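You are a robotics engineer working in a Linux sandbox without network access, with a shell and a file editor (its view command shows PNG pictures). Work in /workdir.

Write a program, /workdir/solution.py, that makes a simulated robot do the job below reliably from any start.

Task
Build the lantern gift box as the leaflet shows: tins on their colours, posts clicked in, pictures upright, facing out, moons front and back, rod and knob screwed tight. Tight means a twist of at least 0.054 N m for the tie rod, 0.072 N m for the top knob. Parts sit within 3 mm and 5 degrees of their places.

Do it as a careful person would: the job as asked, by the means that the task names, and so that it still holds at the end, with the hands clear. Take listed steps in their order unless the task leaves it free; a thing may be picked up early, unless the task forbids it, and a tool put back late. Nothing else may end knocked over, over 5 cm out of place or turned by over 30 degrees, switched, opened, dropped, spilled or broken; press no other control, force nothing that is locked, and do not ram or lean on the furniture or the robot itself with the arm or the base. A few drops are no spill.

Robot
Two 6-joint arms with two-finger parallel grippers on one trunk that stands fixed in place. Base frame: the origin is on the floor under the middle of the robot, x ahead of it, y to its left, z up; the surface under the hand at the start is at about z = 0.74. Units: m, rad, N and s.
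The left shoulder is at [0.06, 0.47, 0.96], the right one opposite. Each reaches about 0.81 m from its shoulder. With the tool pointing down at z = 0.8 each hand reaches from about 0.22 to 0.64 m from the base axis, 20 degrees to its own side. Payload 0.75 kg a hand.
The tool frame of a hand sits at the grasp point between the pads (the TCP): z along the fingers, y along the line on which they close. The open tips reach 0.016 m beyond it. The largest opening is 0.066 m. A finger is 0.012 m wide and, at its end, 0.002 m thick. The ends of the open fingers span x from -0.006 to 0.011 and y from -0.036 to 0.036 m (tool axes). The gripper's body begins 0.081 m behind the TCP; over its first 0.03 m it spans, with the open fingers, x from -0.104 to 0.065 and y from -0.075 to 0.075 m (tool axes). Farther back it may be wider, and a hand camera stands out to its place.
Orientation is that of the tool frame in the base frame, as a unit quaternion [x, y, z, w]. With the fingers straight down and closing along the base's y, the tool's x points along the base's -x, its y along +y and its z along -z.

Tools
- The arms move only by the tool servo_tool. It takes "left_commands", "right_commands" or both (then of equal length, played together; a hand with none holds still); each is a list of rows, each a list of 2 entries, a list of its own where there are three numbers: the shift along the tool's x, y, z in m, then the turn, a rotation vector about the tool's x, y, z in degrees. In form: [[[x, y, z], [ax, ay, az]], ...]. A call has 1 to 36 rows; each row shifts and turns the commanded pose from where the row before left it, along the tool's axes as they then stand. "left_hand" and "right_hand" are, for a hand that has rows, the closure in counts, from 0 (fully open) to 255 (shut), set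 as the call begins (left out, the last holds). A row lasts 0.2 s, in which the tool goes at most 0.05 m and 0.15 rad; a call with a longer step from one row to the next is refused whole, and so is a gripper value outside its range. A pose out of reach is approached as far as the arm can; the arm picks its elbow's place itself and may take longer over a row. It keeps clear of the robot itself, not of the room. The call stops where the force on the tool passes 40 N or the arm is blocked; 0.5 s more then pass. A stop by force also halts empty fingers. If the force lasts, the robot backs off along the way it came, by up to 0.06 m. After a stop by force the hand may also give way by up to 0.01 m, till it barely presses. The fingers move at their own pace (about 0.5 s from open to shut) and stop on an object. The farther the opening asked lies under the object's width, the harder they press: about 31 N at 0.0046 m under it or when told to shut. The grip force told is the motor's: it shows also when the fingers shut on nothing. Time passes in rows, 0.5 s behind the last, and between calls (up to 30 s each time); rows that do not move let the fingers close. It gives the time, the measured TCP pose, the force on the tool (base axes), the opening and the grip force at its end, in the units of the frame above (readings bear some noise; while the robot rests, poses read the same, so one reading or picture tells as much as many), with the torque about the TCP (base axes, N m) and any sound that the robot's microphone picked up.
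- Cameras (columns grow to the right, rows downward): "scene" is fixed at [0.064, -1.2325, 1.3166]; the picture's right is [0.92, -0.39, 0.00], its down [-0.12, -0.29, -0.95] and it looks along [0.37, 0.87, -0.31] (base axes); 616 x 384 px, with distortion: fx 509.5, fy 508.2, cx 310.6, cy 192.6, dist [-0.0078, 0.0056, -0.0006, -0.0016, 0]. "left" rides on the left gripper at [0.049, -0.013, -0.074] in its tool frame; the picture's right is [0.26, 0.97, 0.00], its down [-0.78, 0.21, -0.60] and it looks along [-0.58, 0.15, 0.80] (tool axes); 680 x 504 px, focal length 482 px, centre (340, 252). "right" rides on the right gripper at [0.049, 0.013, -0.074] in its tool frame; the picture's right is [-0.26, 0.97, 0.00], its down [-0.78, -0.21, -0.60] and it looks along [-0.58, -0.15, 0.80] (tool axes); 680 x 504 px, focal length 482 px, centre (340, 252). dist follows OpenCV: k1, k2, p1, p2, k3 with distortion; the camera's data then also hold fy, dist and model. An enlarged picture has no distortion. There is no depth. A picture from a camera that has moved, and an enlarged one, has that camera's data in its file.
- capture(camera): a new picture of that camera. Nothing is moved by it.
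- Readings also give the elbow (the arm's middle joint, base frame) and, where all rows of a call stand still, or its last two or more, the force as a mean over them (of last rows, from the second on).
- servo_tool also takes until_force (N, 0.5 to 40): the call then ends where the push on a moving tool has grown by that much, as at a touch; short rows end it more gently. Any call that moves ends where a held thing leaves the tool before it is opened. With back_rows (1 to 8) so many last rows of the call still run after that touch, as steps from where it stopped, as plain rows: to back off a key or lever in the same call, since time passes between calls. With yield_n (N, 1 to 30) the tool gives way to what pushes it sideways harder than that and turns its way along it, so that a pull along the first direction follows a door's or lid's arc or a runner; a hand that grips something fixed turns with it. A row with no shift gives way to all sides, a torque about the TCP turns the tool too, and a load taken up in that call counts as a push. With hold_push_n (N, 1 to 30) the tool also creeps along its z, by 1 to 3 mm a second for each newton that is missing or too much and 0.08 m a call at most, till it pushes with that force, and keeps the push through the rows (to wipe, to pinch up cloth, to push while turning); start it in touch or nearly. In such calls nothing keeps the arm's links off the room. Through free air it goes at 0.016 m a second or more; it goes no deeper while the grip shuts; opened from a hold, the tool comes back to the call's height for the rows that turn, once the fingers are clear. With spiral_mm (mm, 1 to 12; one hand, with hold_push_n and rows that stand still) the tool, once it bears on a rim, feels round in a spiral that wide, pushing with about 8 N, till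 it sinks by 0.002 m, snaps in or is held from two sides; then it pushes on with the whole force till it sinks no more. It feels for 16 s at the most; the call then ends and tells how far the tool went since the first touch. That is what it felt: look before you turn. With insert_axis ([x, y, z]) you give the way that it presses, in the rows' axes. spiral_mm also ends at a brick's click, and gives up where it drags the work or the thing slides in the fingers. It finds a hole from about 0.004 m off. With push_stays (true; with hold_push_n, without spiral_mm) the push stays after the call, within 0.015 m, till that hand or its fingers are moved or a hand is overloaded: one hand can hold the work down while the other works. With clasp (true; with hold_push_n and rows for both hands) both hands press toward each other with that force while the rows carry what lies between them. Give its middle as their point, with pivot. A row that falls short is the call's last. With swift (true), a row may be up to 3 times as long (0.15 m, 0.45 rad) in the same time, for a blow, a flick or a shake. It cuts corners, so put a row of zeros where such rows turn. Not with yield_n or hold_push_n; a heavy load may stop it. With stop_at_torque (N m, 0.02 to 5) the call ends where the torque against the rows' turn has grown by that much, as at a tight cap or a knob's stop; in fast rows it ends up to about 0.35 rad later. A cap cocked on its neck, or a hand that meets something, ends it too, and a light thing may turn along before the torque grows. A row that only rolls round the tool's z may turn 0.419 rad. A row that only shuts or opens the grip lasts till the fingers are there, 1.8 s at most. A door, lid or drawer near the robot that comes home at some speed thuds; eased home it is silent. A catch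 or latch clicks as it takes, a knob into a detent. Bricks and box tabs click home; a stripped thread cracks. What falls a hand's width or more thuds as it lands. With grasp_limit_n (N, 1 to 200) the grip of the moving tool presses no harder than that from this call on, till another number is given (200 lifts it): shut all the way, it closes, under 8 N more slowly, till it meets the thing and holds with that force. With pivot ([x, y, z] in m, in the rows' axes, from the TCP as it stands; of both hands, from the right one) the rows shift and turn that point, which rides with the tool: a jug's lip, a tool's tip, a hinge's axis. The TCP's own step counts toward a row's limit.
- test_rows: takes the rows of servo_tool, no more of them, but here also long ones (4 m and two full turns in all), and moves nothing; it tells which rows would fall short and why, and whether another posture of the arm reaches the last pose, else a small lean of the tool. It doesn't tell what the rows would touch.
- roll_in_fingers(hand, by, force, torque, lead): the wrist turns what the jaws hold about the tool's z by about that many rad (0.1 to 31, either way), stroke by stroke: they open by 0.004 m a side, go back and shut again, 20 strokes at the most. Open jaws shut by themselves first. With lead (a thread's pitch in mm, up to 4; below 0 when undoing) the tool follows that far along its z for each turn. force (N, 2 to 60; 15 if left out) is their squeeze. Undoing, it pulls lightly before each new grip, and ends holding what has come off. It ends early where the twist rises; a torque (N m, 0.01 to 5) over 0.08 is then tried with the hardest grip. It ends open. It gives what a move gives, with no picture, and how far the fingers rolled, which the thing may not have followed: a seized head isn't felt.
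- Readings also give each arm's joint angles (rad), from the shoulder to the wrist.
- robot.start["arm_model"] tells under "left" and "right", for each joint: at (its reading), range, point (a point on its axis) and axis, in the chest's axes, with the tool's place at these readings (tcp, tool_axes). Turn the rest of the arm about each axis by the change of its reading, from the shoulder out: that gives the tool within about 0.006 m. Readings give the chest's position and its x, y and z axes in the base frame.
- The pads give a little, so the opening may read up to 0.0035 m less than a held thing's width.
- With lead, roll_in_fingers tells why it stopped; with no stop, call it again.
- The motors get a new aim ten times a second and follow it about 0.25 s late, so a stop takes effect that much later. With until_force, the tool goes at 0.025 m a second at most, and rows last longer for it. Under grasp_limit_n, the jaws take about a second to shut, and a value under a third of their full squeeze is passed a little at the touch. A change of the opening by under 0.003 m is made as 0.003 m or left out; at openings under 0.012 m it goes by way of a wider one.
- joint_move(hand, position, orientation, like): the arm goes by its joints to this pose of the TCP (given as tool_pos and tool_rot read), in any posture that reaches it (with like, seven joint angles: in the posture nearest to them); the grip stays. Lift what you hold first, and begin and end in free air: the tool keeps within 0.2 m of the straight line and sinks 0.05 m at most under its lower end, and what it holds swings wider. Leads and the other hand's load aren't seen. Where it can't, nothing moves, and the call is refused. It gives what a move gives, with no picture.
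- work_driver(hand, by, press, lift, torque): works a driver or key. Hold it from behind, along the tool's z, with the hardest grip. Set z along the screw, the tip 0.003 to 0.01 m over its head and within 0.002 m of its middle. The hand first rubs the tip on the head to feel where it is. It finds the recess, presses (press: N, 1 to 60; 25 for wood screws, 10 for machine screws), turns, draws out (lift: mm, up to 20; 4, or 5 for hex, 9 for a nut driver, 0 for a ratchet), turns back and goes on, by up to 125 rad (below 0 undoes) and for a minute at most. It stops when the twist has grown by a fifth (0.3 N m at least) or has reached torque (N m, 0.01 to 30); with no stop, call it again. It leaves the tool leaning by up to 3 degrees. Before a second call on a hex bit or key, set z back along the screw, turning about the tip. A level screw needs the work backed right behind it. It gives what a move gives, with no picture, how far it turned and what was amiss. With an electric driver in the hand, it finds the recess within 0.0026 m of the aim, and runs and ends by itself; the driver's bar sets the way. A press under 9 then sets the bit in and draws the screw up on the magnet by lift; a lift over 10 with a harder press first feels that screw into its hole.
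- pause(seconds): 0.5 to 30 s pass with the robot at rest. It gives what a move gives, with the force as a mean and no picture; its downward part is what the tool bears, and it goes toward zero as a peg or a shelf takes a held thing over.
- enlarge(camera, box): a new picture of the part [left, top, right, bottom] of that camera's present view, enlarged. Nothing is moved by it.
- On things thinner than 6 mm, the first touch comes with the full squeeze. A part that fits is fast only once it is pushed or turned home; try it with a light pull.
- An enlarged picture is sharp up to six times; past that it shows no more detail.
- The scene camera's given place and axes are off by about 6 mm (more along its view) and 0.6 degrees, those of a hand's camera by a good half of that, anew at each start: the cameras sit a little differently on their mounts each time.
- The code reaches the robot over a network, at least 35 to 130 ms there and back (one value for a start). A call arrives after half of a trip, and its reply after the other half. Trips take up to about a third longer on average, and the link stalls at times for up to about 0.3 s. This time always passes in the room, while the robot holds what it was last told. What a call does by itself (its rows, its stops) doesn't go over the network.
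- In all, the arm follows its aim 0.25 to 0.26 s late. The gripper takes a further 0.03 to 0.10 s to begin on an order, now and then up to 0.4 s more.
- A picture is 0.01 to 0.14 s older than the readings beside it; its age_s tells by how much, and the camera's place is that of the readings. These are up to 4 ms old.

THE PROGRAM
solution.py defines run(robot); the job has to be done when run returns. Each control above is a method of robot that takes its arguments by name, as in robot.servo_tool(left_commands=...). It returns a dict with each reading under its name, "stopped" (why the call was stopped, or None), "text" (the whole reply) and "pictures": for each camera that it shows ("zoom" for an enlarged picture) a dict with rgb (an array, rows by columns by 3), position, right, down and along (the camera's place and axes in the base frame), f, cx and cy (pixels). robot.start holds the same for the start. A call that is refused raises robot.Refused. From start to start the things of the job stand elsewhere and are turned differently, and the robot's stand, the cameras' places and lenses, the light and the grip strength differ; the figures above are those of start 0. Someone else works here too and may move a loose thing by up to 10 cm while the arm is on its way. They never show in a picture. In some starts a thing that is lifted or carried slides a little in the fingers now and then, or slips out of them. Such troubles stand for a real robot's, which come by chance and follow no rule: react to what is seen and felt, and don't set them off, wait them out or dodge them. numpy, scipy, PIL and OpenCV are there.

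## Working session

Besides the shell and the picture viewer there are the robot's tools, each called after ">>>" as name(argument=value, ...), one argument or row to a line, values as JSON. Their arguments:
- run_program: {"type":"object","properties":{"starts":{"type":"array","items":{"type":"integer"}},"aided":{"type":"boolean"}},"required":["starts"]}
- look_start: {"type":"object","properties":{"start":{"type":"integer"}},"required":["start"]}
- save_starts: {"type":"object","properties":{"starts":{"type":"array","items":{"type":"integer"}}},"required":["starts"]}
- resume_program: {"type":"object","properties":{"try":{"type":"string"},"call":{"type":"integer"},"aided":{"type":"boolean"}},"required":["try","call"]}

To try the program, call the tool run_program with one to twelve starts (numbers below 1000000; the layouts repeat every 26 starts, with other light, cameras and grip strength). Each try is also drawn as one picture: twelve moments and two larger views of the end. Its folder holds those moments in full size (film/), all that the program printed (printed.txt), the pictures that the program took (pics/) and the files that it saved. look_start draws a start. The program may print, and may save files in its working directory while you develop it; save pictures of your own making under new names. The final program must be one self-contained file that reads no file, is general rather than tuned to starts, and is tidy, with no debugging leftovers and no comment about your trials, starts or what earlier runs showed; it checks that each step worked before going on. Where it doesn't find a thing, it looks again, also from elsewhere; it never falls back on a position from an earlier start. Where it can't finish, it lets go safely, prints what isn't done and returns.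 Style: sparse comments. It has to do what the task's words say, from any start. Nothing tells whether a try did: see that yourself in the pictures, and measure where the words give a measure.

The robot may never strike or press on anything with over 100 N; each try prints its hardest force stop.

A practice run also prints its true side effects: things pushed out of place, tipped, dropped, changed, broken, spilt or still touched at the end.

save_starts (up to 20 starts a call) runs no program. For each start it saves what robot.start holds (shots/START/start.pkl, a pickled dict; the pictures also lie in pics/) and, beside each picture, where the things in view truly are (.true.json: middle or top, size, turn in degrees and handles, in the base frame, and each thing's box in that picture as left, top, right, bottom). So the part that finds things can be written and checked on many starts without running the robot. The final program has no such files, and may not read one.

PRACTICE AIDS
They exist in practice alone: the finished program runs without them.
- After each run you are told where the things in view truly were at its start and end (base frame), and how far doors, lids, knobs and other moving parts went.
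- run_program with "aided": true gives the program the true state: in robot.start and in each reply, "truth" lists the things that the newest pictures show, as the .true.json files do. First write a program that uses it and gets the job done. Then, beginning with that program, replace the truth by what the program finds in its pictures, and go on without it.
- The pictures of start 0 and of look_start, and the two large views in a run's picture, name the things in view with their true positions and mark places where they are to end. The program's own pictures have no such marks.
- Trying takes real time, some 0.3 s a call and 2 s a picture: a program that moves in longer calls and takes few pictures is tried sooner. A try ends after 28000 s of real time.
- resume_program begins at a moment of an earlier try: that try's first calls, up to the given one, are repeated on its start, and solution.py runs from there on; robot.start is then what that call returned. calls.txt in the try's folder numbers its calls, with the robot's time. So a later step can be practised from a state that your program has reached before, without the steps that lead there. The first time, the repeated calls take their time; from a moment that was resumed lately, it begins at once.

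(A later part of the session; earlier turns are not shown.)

View /workdir/tmp/m.png

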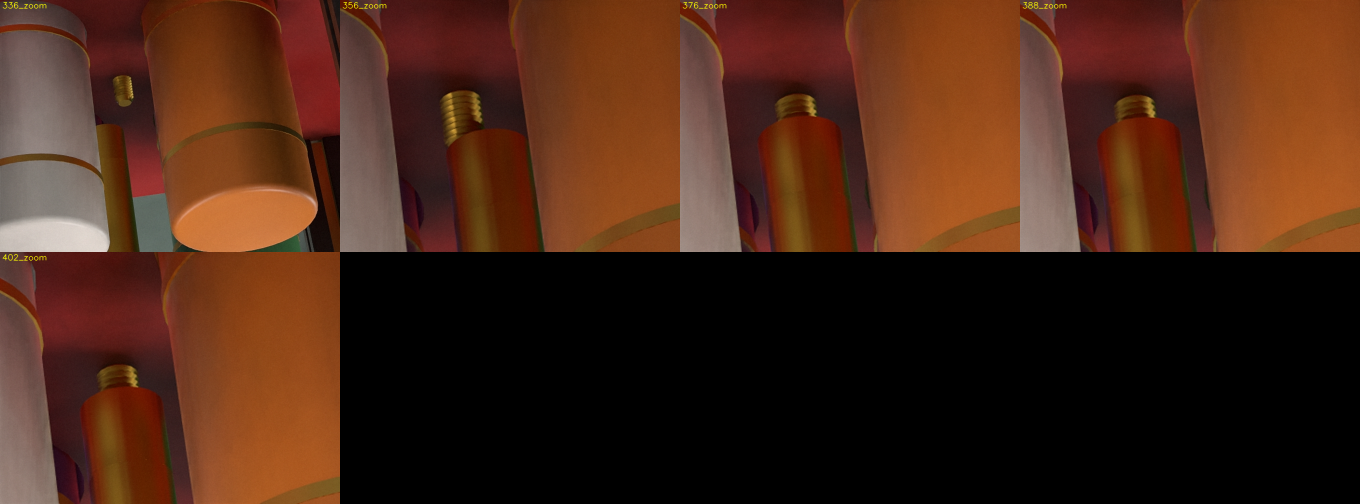

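```bash
cd /workdir && wc -l src/*.py dev/*.py && cat src/a_geom.py src/b_vision.py
```

```text
  112 src/a_geom.py
  353 src/b_vision.py
  121 src/c_parts.py
  279 src/d_arm.py
  208 src/e_cell.py
  197 src/g_job.py
   55 dev/aided.py
   22 dev/dbg.py
   36 dev/e1.py
   19 dev/e2.py
   24 dev/e3.py
   11 dev/e4.py
    6 dev/e5.py
   18 dev/e6.py
   20 dev/e7.py
   70 dev/meas.py
   61 dev/tools.py
   70 dev/x0.py
 1682 total
"""Builds the lantern gift box with two soft arms, guided by edge models fitted to the hand cameras' pictures."""
import functools
import itertools

import cv2
import numpy as np
from scipy.spatial import ConvexHull
from scipy.spatial.transform import Rotation

MM = 1e-3
DEG = np.pi / 180
EX, EY, EZ = np.eye(3)


class Trouble(Exception):
    pass


# ---------------------------------------------------------------- geometry

def unit(v):
    v = np.asarray(v, float)
    return v / np.maximum(np.linalg.norm(v, axis=-1, keepdims=True), 1e-12)


def norm(v):
    return float(np.linalg.norm(v))


def rot(v):
    return cv2.Rodrigues(np.asarray(v, float))[0]


def rotvec(R):
    return Rotation.from_matrix(R[:3, :3]).as_rotvec()


def frame(p=(0, 0, 0), R=None):
    T = np.eye(4)
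    T[:3, 3] = p
    if R is not None:
        T[:3, :3] = R
    return T


def level(x, y, z, yaw=0.0):
    return frame((x, y, z), rot(EZ * yaw))


def inv(T):
    return frame(-T[:3, :3].T @ T[:3, 3], T[:3, :3].T)


def apply(T, P):
    return np.asarray(P, float) @ T[:3, :3].T + T[:3, 3]


def twist(x):
    return frame(x[:3], rot(x[3:]))


def untwist(T):
    return np.r_[T[:3, 3], rotvec(T)]


def rigid(T):
    return twist(untwist(T))


def shifted(T, d):
    return frame(T[:3, 3] + d, T[:3, :3])


def yaw_of(T):
    return float(np.arctan2(T[1, 0] - T[0, 1], T[0, 0] + T[1, 1]))


def wrap(a, period=2 * np.pi):
    return (a + period / 2) % period - period / 2


def angle(a, b):
    return float(np.arccos(np.clip(unit(a) @ unit(b), -1, 1)))


def swing(a, b):
    """The least rotation that takes direction a to b."""
    return rot(unit(np.cross(a, b)) * angle(a, b))


def turn_about(axis, a, b):
    """The angle about an axis that takes a toward b."""
    return float(np.arctan2(axis @ np.cross(a, b), a @ b - (axis @ a) * (axis @ b)))


def adjoint(T):
    """Carries twists given in the frame T over to the frame that T is given in."""
    R = T[:3, :3]
    return np.block([[R, np.cross(T[:3, 3], R.T).T], [np.zeros((3, 3)), R]])


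def spread(shift, turn):
    return np.r_[np.broadcast_to(shift, 3) * MM, np.broadcast_to(turn, 3) * DEG]


def aim(heading, tilt=0.0, roll=0.0):
    """Tool axes: fingers down, then tilted out toward the heading, then rolled."""
    return rot(EZ * heading) @ rot(-EY * tilt) @ np.diag([-1.0, 1.0, -1.0]) @ rot(EZ * roll)


def blend(A, B, s):
    return frame(A[:3, 3] + s * (B[:3, 3] - A[:3, 3]), A[:3, :3] @ rot(s * rotvec(A[:3, :3].T @ B[:3, :3])))
# ---------------------------------------------------------------- edge models

# Colour contrasts: weights on R, G, B whose sum is higher inside an edge than outside.
ANY = np.zeros(3)
RED = np.array([0.7, -0.7, 0.0])
GOLD = np.array([0.0, 0.7, -0.7])
WARM = np.array([0.7, 0.0, -0.7])
BRIGHT = np.full(3, 0.58)
DARK = -BRIGHT


class Shape:
    """Convex solids that hide things, and sampled edges that show in pictures (sizes in mm)."""

    def __init__(self):
        self.solids, self.hulls, self.rows, self.lathes = [], [], [], []

    def solid(self, points):
        points = np.asarray(points, float) * MM
        hull = ConvexHull(points)
        self.hulls.append(hull)
        planes = np.unique(hull.equations.round(7), axis=0)
        middle = (points.min(0) + points.max(0)) / 2
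        self.solids.append((planes, middle, np.linalg.norm(points - middle, axis=1).max()))
        return self

    def samples(self, P, tangent, inward, n1, n2, contrast):
        """An edge shows where just one of the faces n1 and n2 looks at the camera."""
        columns = [P * MM, unit(tangent), unit(inward), unit(n1), unit(n2), contrast]
        self.rows.append(np.hstack([np.broadcast_to(c, P.shape) for c in columns]))

    def line(self, a, b, inward, n1, n2=ANY, contrast=ANY):
        a, b = np.array(a, float), np.array(b, float)
        length = norm(b - a)
        trim = min(1.0, 0.2 * length) / length
        t = np.linspace(trim, 1 - trim, int(np.clip(length / 0.7, 4, 120)))[:, None]
        self.samples(a + t * (b - a), b - a, inward, n1, n2, contrast)

    def outline(self, corners, normal, contrast, hole=False):
        corners = np.array(corners, float)
        for a, b in zip(corners, np.roll(corners, -1, 0)):
            inward = np.cross(normal, b - a)
            inward *= np.sign(inward @ (corners.mean(0) - a)) * (-1 if hole else 1)
            self.line(a, b, inward, normal, contrast=contrast)

    def circle(self, centre, r, contrast, hole=False, normal=EZ, rim=False):
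        t = np.linspace(0, 2 * np.pi, int(np.clip(8 * r, 24, 120)), endpoint=False)
        out = np.c_[np.cos(t), np.sin(t), 0 * t]
        inward = -out - normal if rim else out if hole else -out
        self.samples(centre + r * out, np.cross(EZ, out), inward, normal, out if rim else ANY, contrast)

    def box(self, lo, hi, contrast=None):
        self.solid(list(itertools.product(*zip(lo, hi))))
        if contrast is not None:
            for k, s, t in itertools.product(range(3), (0, 1), (0, 1)):
                i, j = (k + 1) % 3, (k + 2) % 3
                a, b = np.array(lo, float), np.array(hi, float)
                a[i] = b[i] = (lo, hi)[s][i]
                a[j] = b[j] = (lo, hi)[t][j]
                n1, n2 = np.eye(3)[i] * (2 * s - 1), np.eye(3)[j] * (2 * t - 1)
                self.line(a, b, -n1 - n2, n1, n2, contrast)
        return self

    def lathe(self, profile, contrast=None):
        """A convex body of revolution about z, given as (radius, height) pairs."""
        t = np.arange(16) * np.pi / 8
        self.solid(np.vstack([np.c_[r * np.cos(t), r * np.sin(t), 0 * t + z] for r, z in profile]))
        if contrast is not None:
            self.lathes += [(np.array(a) * MM, np.array(b) * MM, contrast) for a, b in zip(profile, profile[1:])]
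        return self

    def edges(self, eye):
        """Rows of point, tangent, inward direction and contrast for the edges that face the eye."""
        if len(self.rows) != 1:
            self.rows = [np.vstack(self.rows + [np.zeros((0, 18))])]
        E = self.rows[0]
        view = unit(eye - E[:, :3])
        d1, d2 = (E[:, 9:12] * view).sum(1), (E[:, 12:15] * view).sum(1)
        flat = ~E[:, 12:15].any(1)
        keep = np.where(flat, d1 > 0.12, (d1 > 0) != (d2 > 0))
        out = [np.c_[E[keep, :9], E[keep, 15:]]]
        for (r0, z0), (r1, z1), contrast in self.lathes:
            nr, nz = unit([z1 - z0, r0 - r1])
            c = (nr * r0 + nz * (z0 - eye[2])) / (nr * np.hypot(eye[0], eye[1]) + 1e-12)
            if abs(c) < 0.98:
                length = np.hypot(r1 - r0, z1 - z0) / MM
                trim = min(1.0 / length, 0.2)
                t = np.linspace(trim, 1 - trim, int(np.clip(length / 0.7, 4, 150)))[:, None]
                for side in (-1, 1):
                    phi = np.arctan2(eye[1], eye[0]) + side * np.arccos(c)
                    radial = np.array([np.cos(phi), np.sin(phi), 0])
                    a, b = r0 * radial + z0 * EZ, r1 * radial + z1 * EZ
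                    rest = np.r_[unit(b - a), -nr * radial - nz * EZ, contrast]
                    out.append(np.c_[a + t * (b - a), np.tile(rest, (len(t), 1))])
        return np.vstack(out)

    def skin(self):
        """Points all over the surface, some 8 mm apart."""
        points = []
        for hull in self.hulls:
            for a, b, c in hull.points[hull.simplices]:
                n = int(max(norm(a - b), norm(b - c), norm(c - a)) / 0.005) + 2
                u, v = (x.ravel() / (n - 1) for x in np.indices((n, n)))
                points.append((a + u[:, None] * (b - a) + v[:, None] * (c - a))[u + v < 1.001])
        points = np.vstack(points)
        thinned = points[np.unique(points // 0.008, axis=0, return_index=True)[1]]
        return np.vstack([thinned] + [hull.points[hull.vertices] for hull in self.hulls])

    def ball(self):
        points = np.vstack([hull.points for hull in self.hulls])
        middle = (points.min(0) + points.max(0)) / 2
        return middle, np.linalg.norm(points - middle, axis=1).max()

    def gap(self, P, limit):
        """A lower bound for the distance of the points from the solids, up to a limit."""
        for planes, middle, radius in self.solids:
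            near = P[((P - middle) ** 2).sum(1) < (radius + max(limit, 0)) ** 2]
            if len(near):
                limit = min(limit, (near @ planes[:, :3].T + planes[:, 3]).max(1).min())
        return limit

    def hides(self, eye, P, margin):
        hidden = np.zeros(len(P), bool)
        D = P - eye
        length = np.linalg.norm(D, axis=1)
        D = D / length[:, None]
        for planes, middle, radius in self.solids:
            m = middle - eye
            along = np.clip(D @ m, 0, length)
            near = np.flatnonzero((m @ m - 2 * along * (D @ m) + along ** 2 < (radius + 0.004) ** 2) & ~hidden)
            if len(near):
                slope = D[near] @ planes[:, :3].T
                slope[np.abs(slope) < 1e-9] = 1e-9
                t = (margin - planes[:, :3] @ eye - planes[:, 3]) / slope
                enter = np.where(slope < 0, t, 0.003).max(1)
                leave = np.where(slope > 0, t, np.inf).min(1)
                hidden[near] = enter < np.minimum(leave, length[near] - max(6 * margin, 0))
        return hidden


class Body:
    """A pose, relative to a parent if it has one, and what is to be seen there."""

    def __init__(self, name, shape=None, T=None, parent=None):
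        self.name, self.shape, self.parent = name, shape, parent
        self.T = np.eye(4) if T is None else T

    @property
    def pose(self):
        return self.T if self.parent is None else self.parent.pose @ self.T

    @property
    def place(self):
        return self.pose[:3, 3]

    def attach(self, parent):
        pose = self.pose
        self.parent, self.T = parent, rigid(pose if parent is None else inv(parent.pose) @ pose)

    def rides_on(self, other):
        return self is other or (self.parent is not None and self.parent.rides_on(other))


class View:
    def __init__(self, picture, camera):
        self.camera, self.rgb = camera, picture["rgb"]
        self.image = cv2.GaussianBlur(self.rgb.astype(np.float32), (0, 0), 0.8)
        self.f, self.centre = picture["f"], np.array([picture["cx"], picture["cy"]]) - 0.5
        self.size = np.array(self.rgb.shape[1::-1])

    def project(self, P):
        C = apply(inv(self.camera.pose), P)
        return C[..., :2] / np.maximum(C[..., 2:], 1e-4) * self.f + self.centre

    def inside(self, uv, margin=4):
        return ((uv > margin) & (uv < self.size - margin)).all(-1)

    def ray(self, uv):
        uv = np.asarray(uv, float)
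        return np.concatenate([(uv - self.centre) / self.f, np.ones_like(uv[..., :1])], -1) @ self.camera.pose[:3, :3].T

    def onto(self, uv, z):
        d, eye = self.ray(uv), self.camera.place
        return eye + d * (z - eye[2]) / np.minimum(d[..., 2:], -1e-6)

    def sample(self, uv):
        uv = uv.astype(np.float32)
        return cv2.remap(self.image, uv[..., 0], uv[..., 1], cv2.INTER_LINEAR, borderMode=cv2.BORDER_REPLICATE)

    def clear(self, P, scene, owner=None, margin=0.0008):
        """Which of these points lie in the picture with nothing before them."""
        free = self.inside(self.project(P))
        for body in scene:
            i = np.flatnonzero(free)
            if len(i) and body.shape is not None:
                back = inv(body.pose)
                free[i] = ~body.shape.hides(apply(back, self.camera.place), apply(back, P[i]),
                                            -0.00015 if body is owner else margin)
        return free

    def edges(self, body, scene, spacing=4.0):
        """The body's visible edges: points in its own frame, outward picture normals, contrasts."""
        pose = body.pose
        E = body.shape.edges(apply(inv(pose), self.camera.place))
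        P = apply(pose, E[:, :3])
        uv = self.project(P)
        tangent = unit(self.project(P + 1e-4 * E[:, 3:6] @ pose[:3, :3].T) - uv)
        normal = np.c_[-tangent[:, 1], tangent[:, 0]]
        inward = self.project(P + 1e-4 * E[:, 6:9] @ pose[:3, :3].T) - uv
        normal *= np.where((normal * inward).sum(1) > 0, -1, 1)[:, None]
        i = np.flatnonzero(self.inside(uv))
        cells = np.c_[uv[i] // spacing, np.round(normal[i] * 1.2)]
        i = i[np.unique(cells, axis=0, return_index=True)[1]] if len(i) else i
        i = i[self.clear(P[i], scene, body)]
        return E[i, :3], normal[i], E[i, 9:]

    def search(self, uv, normal, contrast, reach):
        """Offsets along the normals to the best edge within reach, and where there is one."""
        step = 0.5 if reach < 7 else 1.0
        t = np.arange(-np.ceil(reach) - 2, np.ceil(reach) + 2.01, step)
        line = uv[:, None] + t[None, :, None] * normal[:, None]
        side = normal[:, None, ::-1] * [-1, 1]
        profile = sum(self.sample(line + s * side) for s in (-1.6, 0, 1.6)) / 3
        k = int(1 / step)
        change, t = profile[:, :-2 * k] - profile[:, 2 * k:], t[k:-k]
        g = np.where(contrast.any(1)[:, None], (change * contrast[:, None]).sum(2), np.linalg.norm(change, axis=2))
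        peak = (g[:, 1:-1] >= g[:, :-2]) & (g[:, 1:-1] > g[:, 2:]) & (g[:, 1:-1] > 4.0)
        score = np.where(peak, np.sqrt(np.abs(g[:, 1:-1])) * np.exp(-0.5 * (t[1:-1] / reach) ** 2), 0)
        best, i = score.argmax(1) + 1, np.arange(len(uv))
        a, b, c = g[i, best - 1], g[i, best], g[i, best + 1]
        return t[best] + 0.5 * step * (a - c) / np.minimum(a - 2 * b + c, -1e-6), peak.any(1)

    def slide(self, bodies, scene, reach, rolls=(0.0,)):
        """The shift (px) and roll about the picture's middle that lay the bodies' edges best on the picture."""
        rows = [(self.project(apply(b.pose, P)), n, c) for b in bodies for P, n, c in [self.edges(b, scene, 6.0)]]
        uv, normal, contrast = (np.vstack(x) for x in zip(*rows))
        if len(uv) < 6:
            return np.zeros(2), 0.0
        k = max(2, int(np.ceil(reach / 24)))
        small = cv2.GaussianBlur(cv2.resize(self.image, None, fx=1 / k, fy=1 / k, interpolation=cv2.INTER_AREA), (0, 0), 0.9)
        r = int(np.ceil(reach / k))
        pad = r + 40
        gx, gy = (np.pad(cv2.Sobel(small, -1, *d) / 4, ((pad, pad), (pad, pad), (0, 0))) for d in ((1, 0), (0, 1)))
        pick = np.linspace(0, len(uv) - 1, min(len(uv), 350)).astype(int)
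        offsets = np.arange(-r, r + 1)
        nearness = np.exp(-0.15 * (offsets[:, None] ** 2 + offsets ** 2) / r ** 2)
        best = (-np.inf, np.zeros(2), 0.0)
        for roll in rolls:
            turn = rot(EZ * roll)[:2, :2]
            at = np.round(((uv[pick] - self.centre) @ turn.T + self.centre + 0.5) / k - 0.5).astype(int) + pad
            total = np.zeros_like(nearness)
            for (x, y), n, c in zip(at, normal[pick] @ turn.T, contrast[pick]):
                window = np.s_[y - r:y + r + 1, x - r:x + r + 1]
                change = -n[0] * gx[window] - n[1] * gy[window]
                if change.shape[:2] == total.shape:
                    g = np.maximum(change @ c, 0) if c.any() else 0.5 * np.linalg.norm(change, axis=2)
                    total += g / (g + 10)
            total *= nearness
            y, x = np.unravel_index(total.argmax(), total.shape)
            if total[y, x] > best[0]:
                best = (total[y, x], np.array([x - r, y - r], float) * k, roll)
        return best[1:]


class Loose:
    """How far a body may be off (mm and degrees along the axes of a pivot frame that rides on it)."""

    def __init__(self, body, shift, turn, pivot=None):
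        self.body = body
        self.sigma = spread(shift, turn)
        self.pivot = np.eye(4) if pivot is None else pivot
        self.start = body.T @ self.pivot

    @property
    def offset(self):
        return untwist(inv(self.start) @ self.body.T @ self.pivot)

    def undo(self):
        self.body.T = rigid(self.start @ inv(self.pivot))


class Fit:
    """Moves the loose bodies and cameras till the targets' edges lie on those in the views."""

    def __init__(self, views, targets, loose, scene, reaches=(8, 5, 3, 2)):
        self.loose, self.matches = loose, []
        weight = np.concatenate([1 / x.sigma for x in loose])
        self.information = np.diag(weight ** 2)
        for n, reach in enumerate(reaches):
            if n < 2 or n == len(reaches) - 1:
                found = [(v, b) + v.edges(b, scene) for v in views for b in targets]
            self.matches = []
            for view, body, P, normal, contrast in found:
                if len(P):
                    scale = max(1.0, view.f / 480) ** (0.9 if n < len(reaches) - 1 else 0.5)
                    uv = view.project(apply(body.pose, P))
                    offset, ok = view.search(uv, normal, contrast, reach * scale)
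                    goal = uv + offset[:, None] * normal
                    self.matches.append((view, body, P[ok], normal[ok], goal[ok], len(P), scale))
            for share in (0.6, 0.35, 0.22, 0.18):
                self.improve(weight, reach * share)

    def improve(self, weight, slack):
        H = np.diag(weight ** 2)
        g = -weight ** 2 * np.concatenate([x.offset for x in self.loose])
        for view, body, P, normal, goal, _, scale in self.matches:
            P = apply(body.pose, P)
            miss = ((goal - view.project(P)) * normal).sum(1)
            J = self.slope(view, body, P, normal)
            w = 1 / (1 + (miss / (slack * scale)) ** 2) ** 2 / (scale * max(1.0, 2 * slack)) ** 2
            H += J.T @ (J * w[:, None])
            g += J.T @ (w * miss)
        self.information = H
        for x, step in zip(self.loose, np.linalg.solve(H, g).reshape(-1, 6)):
            x.body.T = rigid(x.body.T @ x.pivot @ twist(step) @ inv(x.pivot))

    def slope(self, view, body, P, normal):
        camera = view.camera.pose
        C = apply(inv(camera), P)
        d = np.c_[normal, -(normal * C[:, :2]).sum(1) / C[:, 2]] * view.f / C[:, 2:]
        return self.along(P, d @ camera[:3, :3].T, body, view.camera)

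    def along(self, P, d, body, other):
        columns = []
        for x in self.loose:
            sign = body.rides_on(x.body) - other.rides_on(x.body)
            T = x.body.pose @ x.pivot
            columns.append(sign * np.c_[d @ T[:3, :3], np.cross(P - T[:3, 3], d) @ T[:3, :3]])
        return np.hstack(columns)

    def support(self, body=None, view=None):
        """How many expected edge points were found in place, and their share."""
        hits = total = 0
        for v, b, P, normal, goal, count, scale in self.matches:
            if body in (None, b) and view in (None, v):
                hits += int((np.abs(((goal - v.project(apply(b.pose, P))) * normal).sum(1)) < 0.9 * scale).sum())
                total += count
        return hits, hits / max(total, 1)

    def doubt(self, point, body, other):
        """Standard deviations of where a point of one body lies to another, along the room's axes."""
        J = self.along(np.tile(point, (3, 1)), np.eye(3), body, other)
        return np.sqrt(np.diag(J @ np.linalg.solve(self.information, J.T)))

    def covariance(self, body):
        i = 6 * [x.body for x in self.loose].index(body)
        return np.linalg.inv(self.information)[i:i + 6, i:i + 6]

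    def undo(self):
        for x in self.loose:
            x.undo()
```

```bash
cd /workdir && cat src/c_parts.py src/d_arm.py
```

```text
# ---------------------------------------------------------------- the kit and the grippers (mm)

TABLE = 0.74
FEET = 0.002  # under the base (m)
CORNERS = ((1, 1), (-1, 1), (-1, -1), (1, -1))
DECK, WELL, WELL_DEPTH, SOCKET = 30.0, 29.0, 14.0, 66.0
TIN_HEIGHT, POST_HEIGHT, TENON, ROD_HEIGHT, PANEL_HEIGHT = 84.0, 144.0, 14.0, 214.0, 128.0
KNOB_HEIGHT, RACK_TOP, TRAY_TOP = 35.5, 27.0, 9.0
# half width of eaves and skirt, height of eaves, half width, foot and top of the collar
LARGE_ROOF, SMALL_ROOF = (93.9, 80, 8.2, 21.8, 29.9, 52.0), (53.8, 27, 5.3, 15.8, 21.0, 35.1)
TIN_SLOTS = [(-75, y, 17) for y in (-102, -34, 34, 102)]
POST_SLOTS = [(0, y, 13) for y in (-104, -52, 0, 52)]
ROD_SLOT = (0, 104, 5)
PANEL_SLOTS = [(x, y, 11) for x in (80, 140) for y in (-68, 68)]


def square(half, z, x=0.0, y=0.0):
    return [(x + a * half, y + b * half, z) for a, b in CORNERS]


def quarters():
    return [rot(EZ * k * np.pi / 2) for k in range(4)]


def base_shape():
    S = Shape().box((-85, -85, 0), (85, 85, DECK))
    S.outline(square(85, DECK), EZ, RED)
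    for R in quarters():
        S.line(R @ (85, -85, 0), R @ (85, 85, 0), EZ, R @ EX, contrast=RED)
        S.line(R @ (85, 85, 0), R @ (85, 85, DECK), R @ (-1, -1, 0), R @ EX, R @ EY, RED)
    for a, b in CORNERS:
        S.outline(square(6.25, DECK, a * SOCKET, b * SOCKET), EZ, RED, hole=True)
        S.circle(np.array([a * WELL, b * WELL, DECK]), 20.73, RED, hole=True)
    return S.lathe([(3, DECK), (3, DECK + 8), (2, DECK + 9)], GOLD)


def rack_shape():
    S = Shape().box((-110, -140, 0), (170, 140, RACK_TOP), ANY)
    for x, y, _ in TIN_SLOTS:
        S.circle(np.array([x, y, RACK_TOP]), 21.5, ANY, hole=True)
    return S


def tin_shape():
    S = Shape().lathe([(20, 0.4), (20, TIN_HEIGHT - 0.4)], ANY)
    S.circle(EZ * (TIN_HEIGHT - 0.4), 19.7, ANY, rim=True)
    S.circle(EZ * 0.4, 19.7, ANY, normal=-EZ, rim=True)
    return S


def post_shape():
    S = Shape().box((-8.87, -8.87, TENON), (8.87, 8.87, POST_HEIGHT - 0.15), DARK)
    S.box((-5.87, -5.87, 0.15), (5.87, 5.87, TENON), GOLD)
    for R in quarters():
        S.line(R @ (5, -2.2, POST_HEIGHT), R @ (5, 2.2, POST_HEIGHT), R @ -EX, EZ, contrast=GOLD)
        for s in (-1, 1):
            S.line(R @ (8.9, 2.3 * s, TENON + 2), R @ (8.9, 2.3 * s, POST_HEIGHT - 2), R @ EY * -s, R @ (1, -1.2 * s, 0), contrast=GOLD)
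    return S


def rod_shape():
    S = Shape().lathe([(5.9, 0), (5.9, 197.5), (3, 201.5)], ANY).lathe([(2.9, 201.5), (2.9, 212.5)], GOLD)
    S.circle(EZ * 0, 5.7, ANY, normal=-EZ, rim=True)
    S.circle(EZ * (ROD_HEIGHT - 0.5), 2, GOLD, rim=True)
    return S


def panel_shape():
    return Shape().box((-1.5, -60.4, 0), (1.5, 60.4, PANEL_HEIGHT), ANY)


def roof_shape(half, skirt, eave, collar, foot, top):
    S = Shape().solid(square(half, eave) + square(half, eave + 3.8) + square(collar, 0.7 * foot + 0.3 * eave))
    S.box((-collar, -collar, eave), (collar, collar, top)).box((-skirt, -skirt, 0), (skirt, skirt, eave))
    for R in quarters():
        out = R @ EX
        S.line(R @ (half, -half, eave + 3.8), R @ (half, half, eave + 3.8), -out, EZ + 0.12 * out, contrast=RED)
        S.line(R @ (half, -half, eave), R @ (half, half, eave), EZ, out, contrast=WARM)
        S.line(R @ (collar, -collar, foot), R @ (collar, collar, foot), EZ, out, contrast=GOLD)
        S.line(R @ (collar, -collar, top), R @ (collar, collar, top), -EZ, out, contrast=GOLD)
        S.line(R @ (collar, collar, foot), R @ (collar, collar, top), R @ (-1, -1, 0), out, R @ EY, GOLD)
    S.outline(square(6.85, top), EZ, RED, hole=True)
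    return S


def knob_shape():
    S = Shape().lathe([(10.8, 0.2), (10.8, 13.6)], GOLD).lathe([(14.4, 13.6), (14.4, 26.2), (1.5, KNOB_HEIGHT)], GOLD)
    S.circle(EZ * 0.2, 10.8, GOLD, normal=-EZ, rim=True)
    S.circle(EZ * 13.6, 14.4, GOLD, normal=-EZ, rim=True)
    S.circle(EZ * 26.2, 14.4, GOLD, rim=True)
    return S


@functools.lru_cache(None)
def hand_shape(opening):
    """Fingers and gripper body in the tool frame."""
    S = Shape()
    for s in (-1, 1):
        def at(*p):
            return (np.reshape(p, (-1, 3)) + [0, opening / 2, 0]) * [1, s, 1]
        A, B, C, E, F = at(8.2, -0.4, 14.1, -1.5, -0.4, 14.1, -20.85, 5, -38.5, 8.05, 2.35, 14.1, 18.6, 24.9, -38.5)
        S.solid(np.vstack([A, B, C, E, F, at(-1.5, 2.3, 14.1, 18.6, 5, -38.5, -20.8, 25, -38.5,
                                             -30, 8, -65, -30, 28, -65, 19, 8, -81, 19, 28, -81, -26, 8, -81, -26, 28, -81)]))
        S.solid(np.vstack([at(x, y, z) for y in (6, 28) for x, z in ((17, -38), (26, -44), (30, -53), (27, -63), (17, -67))]))
        for a, b, share in ((A, B, 1), (B, C, 0.6), (E, F, 0.5)):
            S.line(a, a + share * (b - a), (A + B + C + F) / 4 - a, 0.5 * EX - EZ, contrast=DARK)
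    S.box((-24, -76, -103), (24, 76, -81)).box((-30, -32, -215), (40, 32, -103))
    return S.box((-105, -26, -145), (-30, 26, -86)).box((24, -22, -106), (62, 22, -88))


def camera_shape():
    return Shape().box((-9, -9, -19), (9, 9, -1))


def link_shape():
    return Shape().box((-35, -35, -25), (35, 35, 330))


def room_shape():
    """The robot's stand, and the leaflet with the wall behind it."""
    return Shape().box((-300, -800, 600), (178, 800, 836)).box((750, -800, 600), (1000, 800, 1300))
# ---------------------------------------------------------------- arms

JOINTS = [0, 1, 3, 4, 5, 6]
FRICTION = np.array([5.5, 11, 5.5, 2, 2, 4]) * 1e-3  # how far each joint trails its command (rad)
STIFFNESS = np.array([110, 270, 240, 20, 37, 10])  # N m / rad
STILL = [[0.0, 0.0, 0.0], [0.0, 0.0, 0.0]]


class Chain:
    """Kinematics of one arm, with the elbow up and the wrist bent down."""

    def __init__(self, start, side):
        model = start["arm_model"][side]
        chest = frame(start["chest position"], np.array(start["chest axes"]).T)
        self.home, self.limits = np.array(model["at"])[JOINTS], np.array(model["range"])[JOINTS]
        self.points = apply(chest, np.array(model["point"])[JOINTS])
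        self.axes = unit(np.array(model["axis"])[JOINTS] @ chest[:3, :3].T)
        self.tool = chest @ frame(model["tcp"], Rotation.from_matrix(np.array(model["tool_axes"]).T).as_matrix())
        self.shoulder, self.elbow, self.wrist = self.points[[1, 2, 4]]
        self.back = apply(inv(self.tool), self.wrist)
        self.lengths = norm(self.elbow - self.shoulder), norm(self.wrist - self.elbow)

    def walk(self, q):
        """The tool's pose and each joint's point and axis."""
        R, t, points, axes = np.eye(3), np.zeros(3), [], []
        for p, a, d in zip(self.points, self.axes, q - self.home):
            points.append(R @ p + t)
            axes.append(R @ a)
            R = R @ rot(a * d)
            t = points[-1] - R @ p
        return frame(t, R) @ self.tool, np.array(points), np.array(axes)

    def pose(self, q):
        return self.walk(q)[0]

    def jacobian(self, q, at):
        _, points, axes = self.walk(q)
        return np.c_[np.cross(axes, at - points), axes].T

    def stretch(self, T):
        return norm(apply(T, self.back) - self.shoulder) / sum(self.lengths)

    def solve(self, T, roll=0.0, most=0.985):
        """The joint angles for a tool pose, with the last one near roll; None if out of reach."""
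        if self.stretch(T) > most:
            return None
        a, (l1, l2), d = self.axes, self.lengths, np.zeros(6)
        now, goal = self.wrist - self.shoulder, apply(T, self.back) - self.shoulder
        bend = [np.arccos(np.clip((v @ v - l1 ** 2 - l2 ** 2) / (2 * l1 * l2), -1, 1)) for v in (now, goal)]
        d[0], d[2] = turn_about(a[0], now, goal), bend[1] - bend[0]
        bent = self.elbow - self.shoulder + rot(a[2] * d[2]) @ (self.wrist - self.elbow)
        d[1] = turn_about(a[1], bent, rot(-a[0] * d[0]) @ goal)
        rest = (rot(a[0] * d[0]) @ rot(a[1] * (d[1] + d[2]))).T @ T[:3, :3] @ self.tool[:3, :3].T
        d[4] = angle(a[3], rest @ a[5]) - angle(a[3], a[5])
        d[3] = turn_about(a[3], rot(a[4] * d[4]) @ a[5], rest @ a[5])
        d[5] = turn_about(a[5], a[4], rot(-a[4] * d[4]) @ rot(-a[3] * d[3]) @ rest @ a[4])
        q = self.home + d
        q[5] = roll + wrap(q[5] - roll)
        fits = (q > self.limits[:, 0] + 0.1).all() and (q < self.limits[:, 1] - 0.1).all()
        return q if fits and q[4] > 0.2 and abs(q[3]) < 2.0 else None


def pose_of(picture):
    axes = np.c_[picture["right"], picture["down"], picture["along"]]
    return frame(picture["position"], Rotation.from_matrix(axes).as_matrix())


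class Arm:
    """An arm as it truly stands: its readings, put right by the joint offsets that the pictures show."""

    def __init__(self, robot, side):
        self.robot, self.side, self.chain = robot, side, Chain(robot.start, side)
        self.offsets, self.sag = np.zeros(6), np.zeros(6)
        self.load = self.mate = self.aimed = None
        self.hand = Body(side + " hand")
        self.links = [Body(side + " link", link_shape()) for _ in range(2)]
        self.read(robot.start)
        self.command = self.reading.copy()
        mount = inv(self.chain.pose(self.reading)) @ pose_of(robot.start["pictures"][side])
        self.camera = Body(side + " camera", camera_shape(), mount, self.hand)
        self.bodies = [self.hand, self.camera] + self.links

    def read(self, reply):
        def get(name):
            return np.array(reply[f"{self.side}_{name}"], float)
        told = frame(get("tool_pos"), Rotation.from_quat(get("tool_rot")).as_matrix())
        q = get("joint angles")[JOINTS]
        T, sigma = self.chain.pose(q), spread(0.25, 0.08)
        J = self.chain.jacobian(q, T[:3, 3]) / sigma[:, None]
        miss = np.r_[told[:3, 3] - T[:3, 3], rotvec(told @ inv(T))] / sigma
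        self.reading = q + np.linalg.solve(J.T @ J + np.eye(6) / 0.0006 ** 2, J.T @ miss)
        self.force = get("mean force" if self.side + "_mean force" in reply else "wrist_force")
        self.opening = float(get("opening"))
        self.hand.shape = hand_shape(round(self.opening / MM))
        self.update()

    def update(self):
        self.q = self.reading + self.offsets
        self.hand.T, points, axes = self.chain.walk(self.q)
        for link, T in zip(self.links, self.link_poses(points, axes)):
            link.T = T

    @staticmethod
    def link_poses(points, axes):
        along = unit([points[2] - points[1], points[4] - points[2]])
        return [frame(p, np.c_[np.cross(axes[1], z), axes[1], z]) for p, z in zip(points[1:3], along)]

    def ghost(self, q):
        """The arm's bodies as they would stand at other joint angles."""
        T, points, axes = self.chain.walk(q)
        return [Body("ghost", b.shape, P) for b, P in zip(self.bodies, [T, T @ self.camera.T] + self.link_poses(points, axes))]

    @property
    def pose(self):
        return self.chain.pose(self.q)

    def solve(self, T, near=None):
        q = self.chain.solve(T, (self.q if near is None else near)[5], 0.996)
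        if q is None:
            raise Trouble(f"the {self.side} arm can't reach there")
        return q

    def call(self, tool, **arguments):
        self.reply = getattr(self.robot, tool)(**arguments)
        self.read(self.reply)
        self.mate.read(self.reply)
        trace(self, tool, arguments, self.reply)  #dbg
        return self.reply

    def rebase(self):
        """After a stop the command lies at the measured pose, where the arm's weight bears on its friction."""
        self.command, self.sag = self.reading.copy(), -FRICTION * [0, 1, 1, 0, 0, 0]

    def send(self, rows, **options):
        for i in range(0, len(rows), 36):
            reply = self.call("servo_tool", **{self.side + "_commands": rows[i:i + 36]}, **options)
            if reply["stopped"] or "out of reach" in reply["text"]:
                self.rebase()
                return reply["stopped"] or "out of reach"
        return None

    def follow(self, path, still=1, pace=1.0, extra=0.0, boldness=1.0, touching=False, **options):
        """Goes along a joint path, the commands running ahead by what friction makes each joint trail.

        When touching, the path goes on from the last one's end, however far the arm was held back from that.
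        """
        rows, command = [], self.command + extra
        last, slack = self.q, np.clip((self.command - self.reading - self.sag) / FRICTION, -1, 1)
        if touching and self.aimed is not None:
            last, slack = self.aimed
        T, travel = self.chain.pose(self.command), np.zeros(6)
        for q in path:
            step = np.where(np.abs(q - last) > 0.0009, q - last, 0)
            edge = np.where(step == 0, slack, np.sign(step) * np.maximum(boldness, np.sign(step) * slack))
            command = command + step + (edge - slack) * FRICTION
            last, slack, travel = last + step, edge, travel + np.abs(step)
            goal = self.chain.pose(command)
            rows += rows_between(T, goal, pace)
            T = goal
        stopped = self.send(rows + [STILL] * still, **options)
        self.aimed = (last, slack) if touching and not stopped else None
        if self.aimed is not None:
            self.command = command
        elif not stopped:
            slack = np.where(travel > 0.03, slack, np.clip(slack + (last - self.q) / FRICTION, -1, 1))
            self.command = self.reading + np.clip(command - self.reading, -0.06, 0.06)
            self.sag = self.command - self.reading - slack * FRICTION
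        return stopped

    def ease(self):
        """Stops pushing: the command comes back to where the arm stands."""
        command = self.reading + self.sag
        if not self.send(rows_between(self.chain.pose(self.command), self.chain.pose(command), 0.1) + [STILL]):
            self.command = command
        self.aimed = None

    def strain(self, force, at):
        """How far the joints' commands must lie beyond them to push with a force."""
        return self.chain.jacobian(self.q, at)[:3].T @ force / STIFFNESS

    def line(self, T, step=0.02):
        """The joint path that takes the tool straight to a pose."""
        start = self.pose
        change = untwist(inv(start) @ T)
        n = int(max(norm(change[:3]) / step, norm(change[3:]) / (step * 5))) + 1
        path = [self.q]
        for k in range(n):
            path.append(self.solve(blend(start, T, (k + 1) / n), path[-1]))
        return path[1:]

    def move(self, T, step=0.02, **options):
        return self.follow(self.line(T, step), **options)

    def settle(self, T, at=None, within=(1.0, 1.0, 1.5), tries=6):
        """Corrects the pose till the point `at` of the goal is met within so many mm."""
        at = T[:3, 3] if at is None else at
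        goal, extra = self.solve(T), 0.0
        for n in range(tries + 1):
            miss = apply(self.pose @ inv(T), at) - at
            if n == tries or (norm(miss / MM / within) < 1 and norm(rotvec(self.pose @ inv(T))) < 1.0 * DEG):
                note("      settle", n, miss / MM, rotvec(self.pose @ inv(T)) / DEG)  #dbg
                return miss
            before = self.q
            if self.follow([goal], still=2, extra=extra, boldness=0.8):
                raise Trouble(f"the {self.side} arm met something")
            stuck = (np.abs(goal - self.q) > 0.002) & (np.abs(self.q - before) < 0.001)
            extra = stuck * np.sign(goal - self.q) * FRICTION * 0.3

    def grip(self, opening, force=200):
        counts = int(np.clip(255 * (1 - opening / 0.066), 0, 255))
        self.send([STILL] * (3 if force == 200 else 6), grasp_limit_n=force, **{self.side + "_hand": counts})

    def capture(self):
        CALLS[0] += 1  #dbg
        return View(self.robot.capture(camera=self.side)["pictures"][self.side], self.camera)


def rows_between(A, B, pace=1.0):
    change = untwist(inv(A) @ B)
    n = int(max(norm(change[:3]) / 0.045, norm(change[3:]) / 0.14) / pace) + 1
    poses = [blend(A, B, k / n) for k in range(n + 1)]
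    steps = [untwist(inv(a) @ b) for a, b in zip(poses, poses[1:])]
    return [[step[:3].tolist(), (step[3:] / DEG).tolist()] for step in steps]


class Calibration:
    """Joint offsets, camera mounts and landmark poses from the places where the cameras saw the landmarks."""

    def __init__(self, arms):
        self.arms, self.sightings, self.marks = arms, [], {}
        self.mounts = {arm: (arm.camera.T.copy(), np.diag(spread((3.5, 3.5, 5), 0.35) ** 2)) for arm in arms}

    def add(self, arm, body, covariance):
        mark = self.marks.setdefault(body, Body(body.name, T=body.pose.copy()))
        self.sightings.append((arm, arm.reading.copy(), mark, inv(body.pose) @ arm.camera.pose, covariance))

    def forget(self, body):
        """What was seen of the body still counts, but says nothing of where it is from now on."""
        self.marks.pop(body, None)

    def solve(self):
        marks = list(dict.fromkeys(s[2] for s in self.sightings))
        size = 24 + 6 * len(marks)
        for _ in range(5):
            H, g, misses = np.zeros((size, size)), np.zeros(size), []

            def term(miss, covariance, blocks, robust=False):
                J, W = np.zeros((6, size)), np.linalg.inv(covariance)
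                for i, block in blocks:
                    J[:, i:i + 6] = block
                W = W / (1 + robust * miss @ W @ miss / 20)
                H[:] += J.T @ W @ J
                g[:] -= J.T @ W @ miss
            for k, arm in enumerate(self.arms):
                mount, covariance = self.mounts[arm]
                term(arm.offsets, np.diag(np.array([1.2, 1, 1, 2.5, 2.5, 3]) * DEG) ** 2, [(12 * k, np.eye(6))])
                term(untwist(inv(mount) @ arm.camera.T), covariance, [(12 * k + 6, np.eye(6))])
            for k, mark in enumerate(marks):
                flat = level(*mark.place[:2], TABLE + FEET * (mark.name == "base"), yaw_of(mark.T))
                term(untwist(inv(flat) @ mark.T), np.diag(spread((500, 500, 1), (0.1, 0.1, 90)) ** 2), [(24 + 6 * k, np.eye(6))])
            for arm, reading, mark, seen, covariance in self.sightings:
                q = reading + arm.offsets
                camera = arm.chain.pose(q) @ arm.camera.T
                J = np.kron(np.eye(2), camera[:3, :3].T) @ arm.chain.jacobian(q, camera[:3, 3])
                noise = covariance + J @ J.T * 0.0006 ** 2 + np.diag(spread(0.15, 0.02) ** 2)
                miss, i = untwist(inv(mark.T @ seen) @ camera), 12 * self.arms.index(arm)
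                term(miss, noise, [(i, J), (i + 6, np.eye(6)), (24 + 6 * marks.index(mark), -adjoint(inv(seen)))], _ > 1)
                misses.append(miss @ np.linalg.solve(noise, miss))  #dbg
            steps = np.linalg.solve(H, g).reshape(-1, 6)
            for k, arm in enumerate(self.arms):
                arm.offsets = arm.offsets + steps[2 * k]
                arm.camera.T = arm.camera.T @ twist(steps[2 * k + 1])
            for mark, step in zip(marks, steps[4:]):
                mark.T = mark.T @ twist(step)
        self.misses = np.array(misses)  #dbg
        for arm in self.arms:
            arm.update()
        for body, mark in self.marks.items():
            body.T = mark.T.copy()
```

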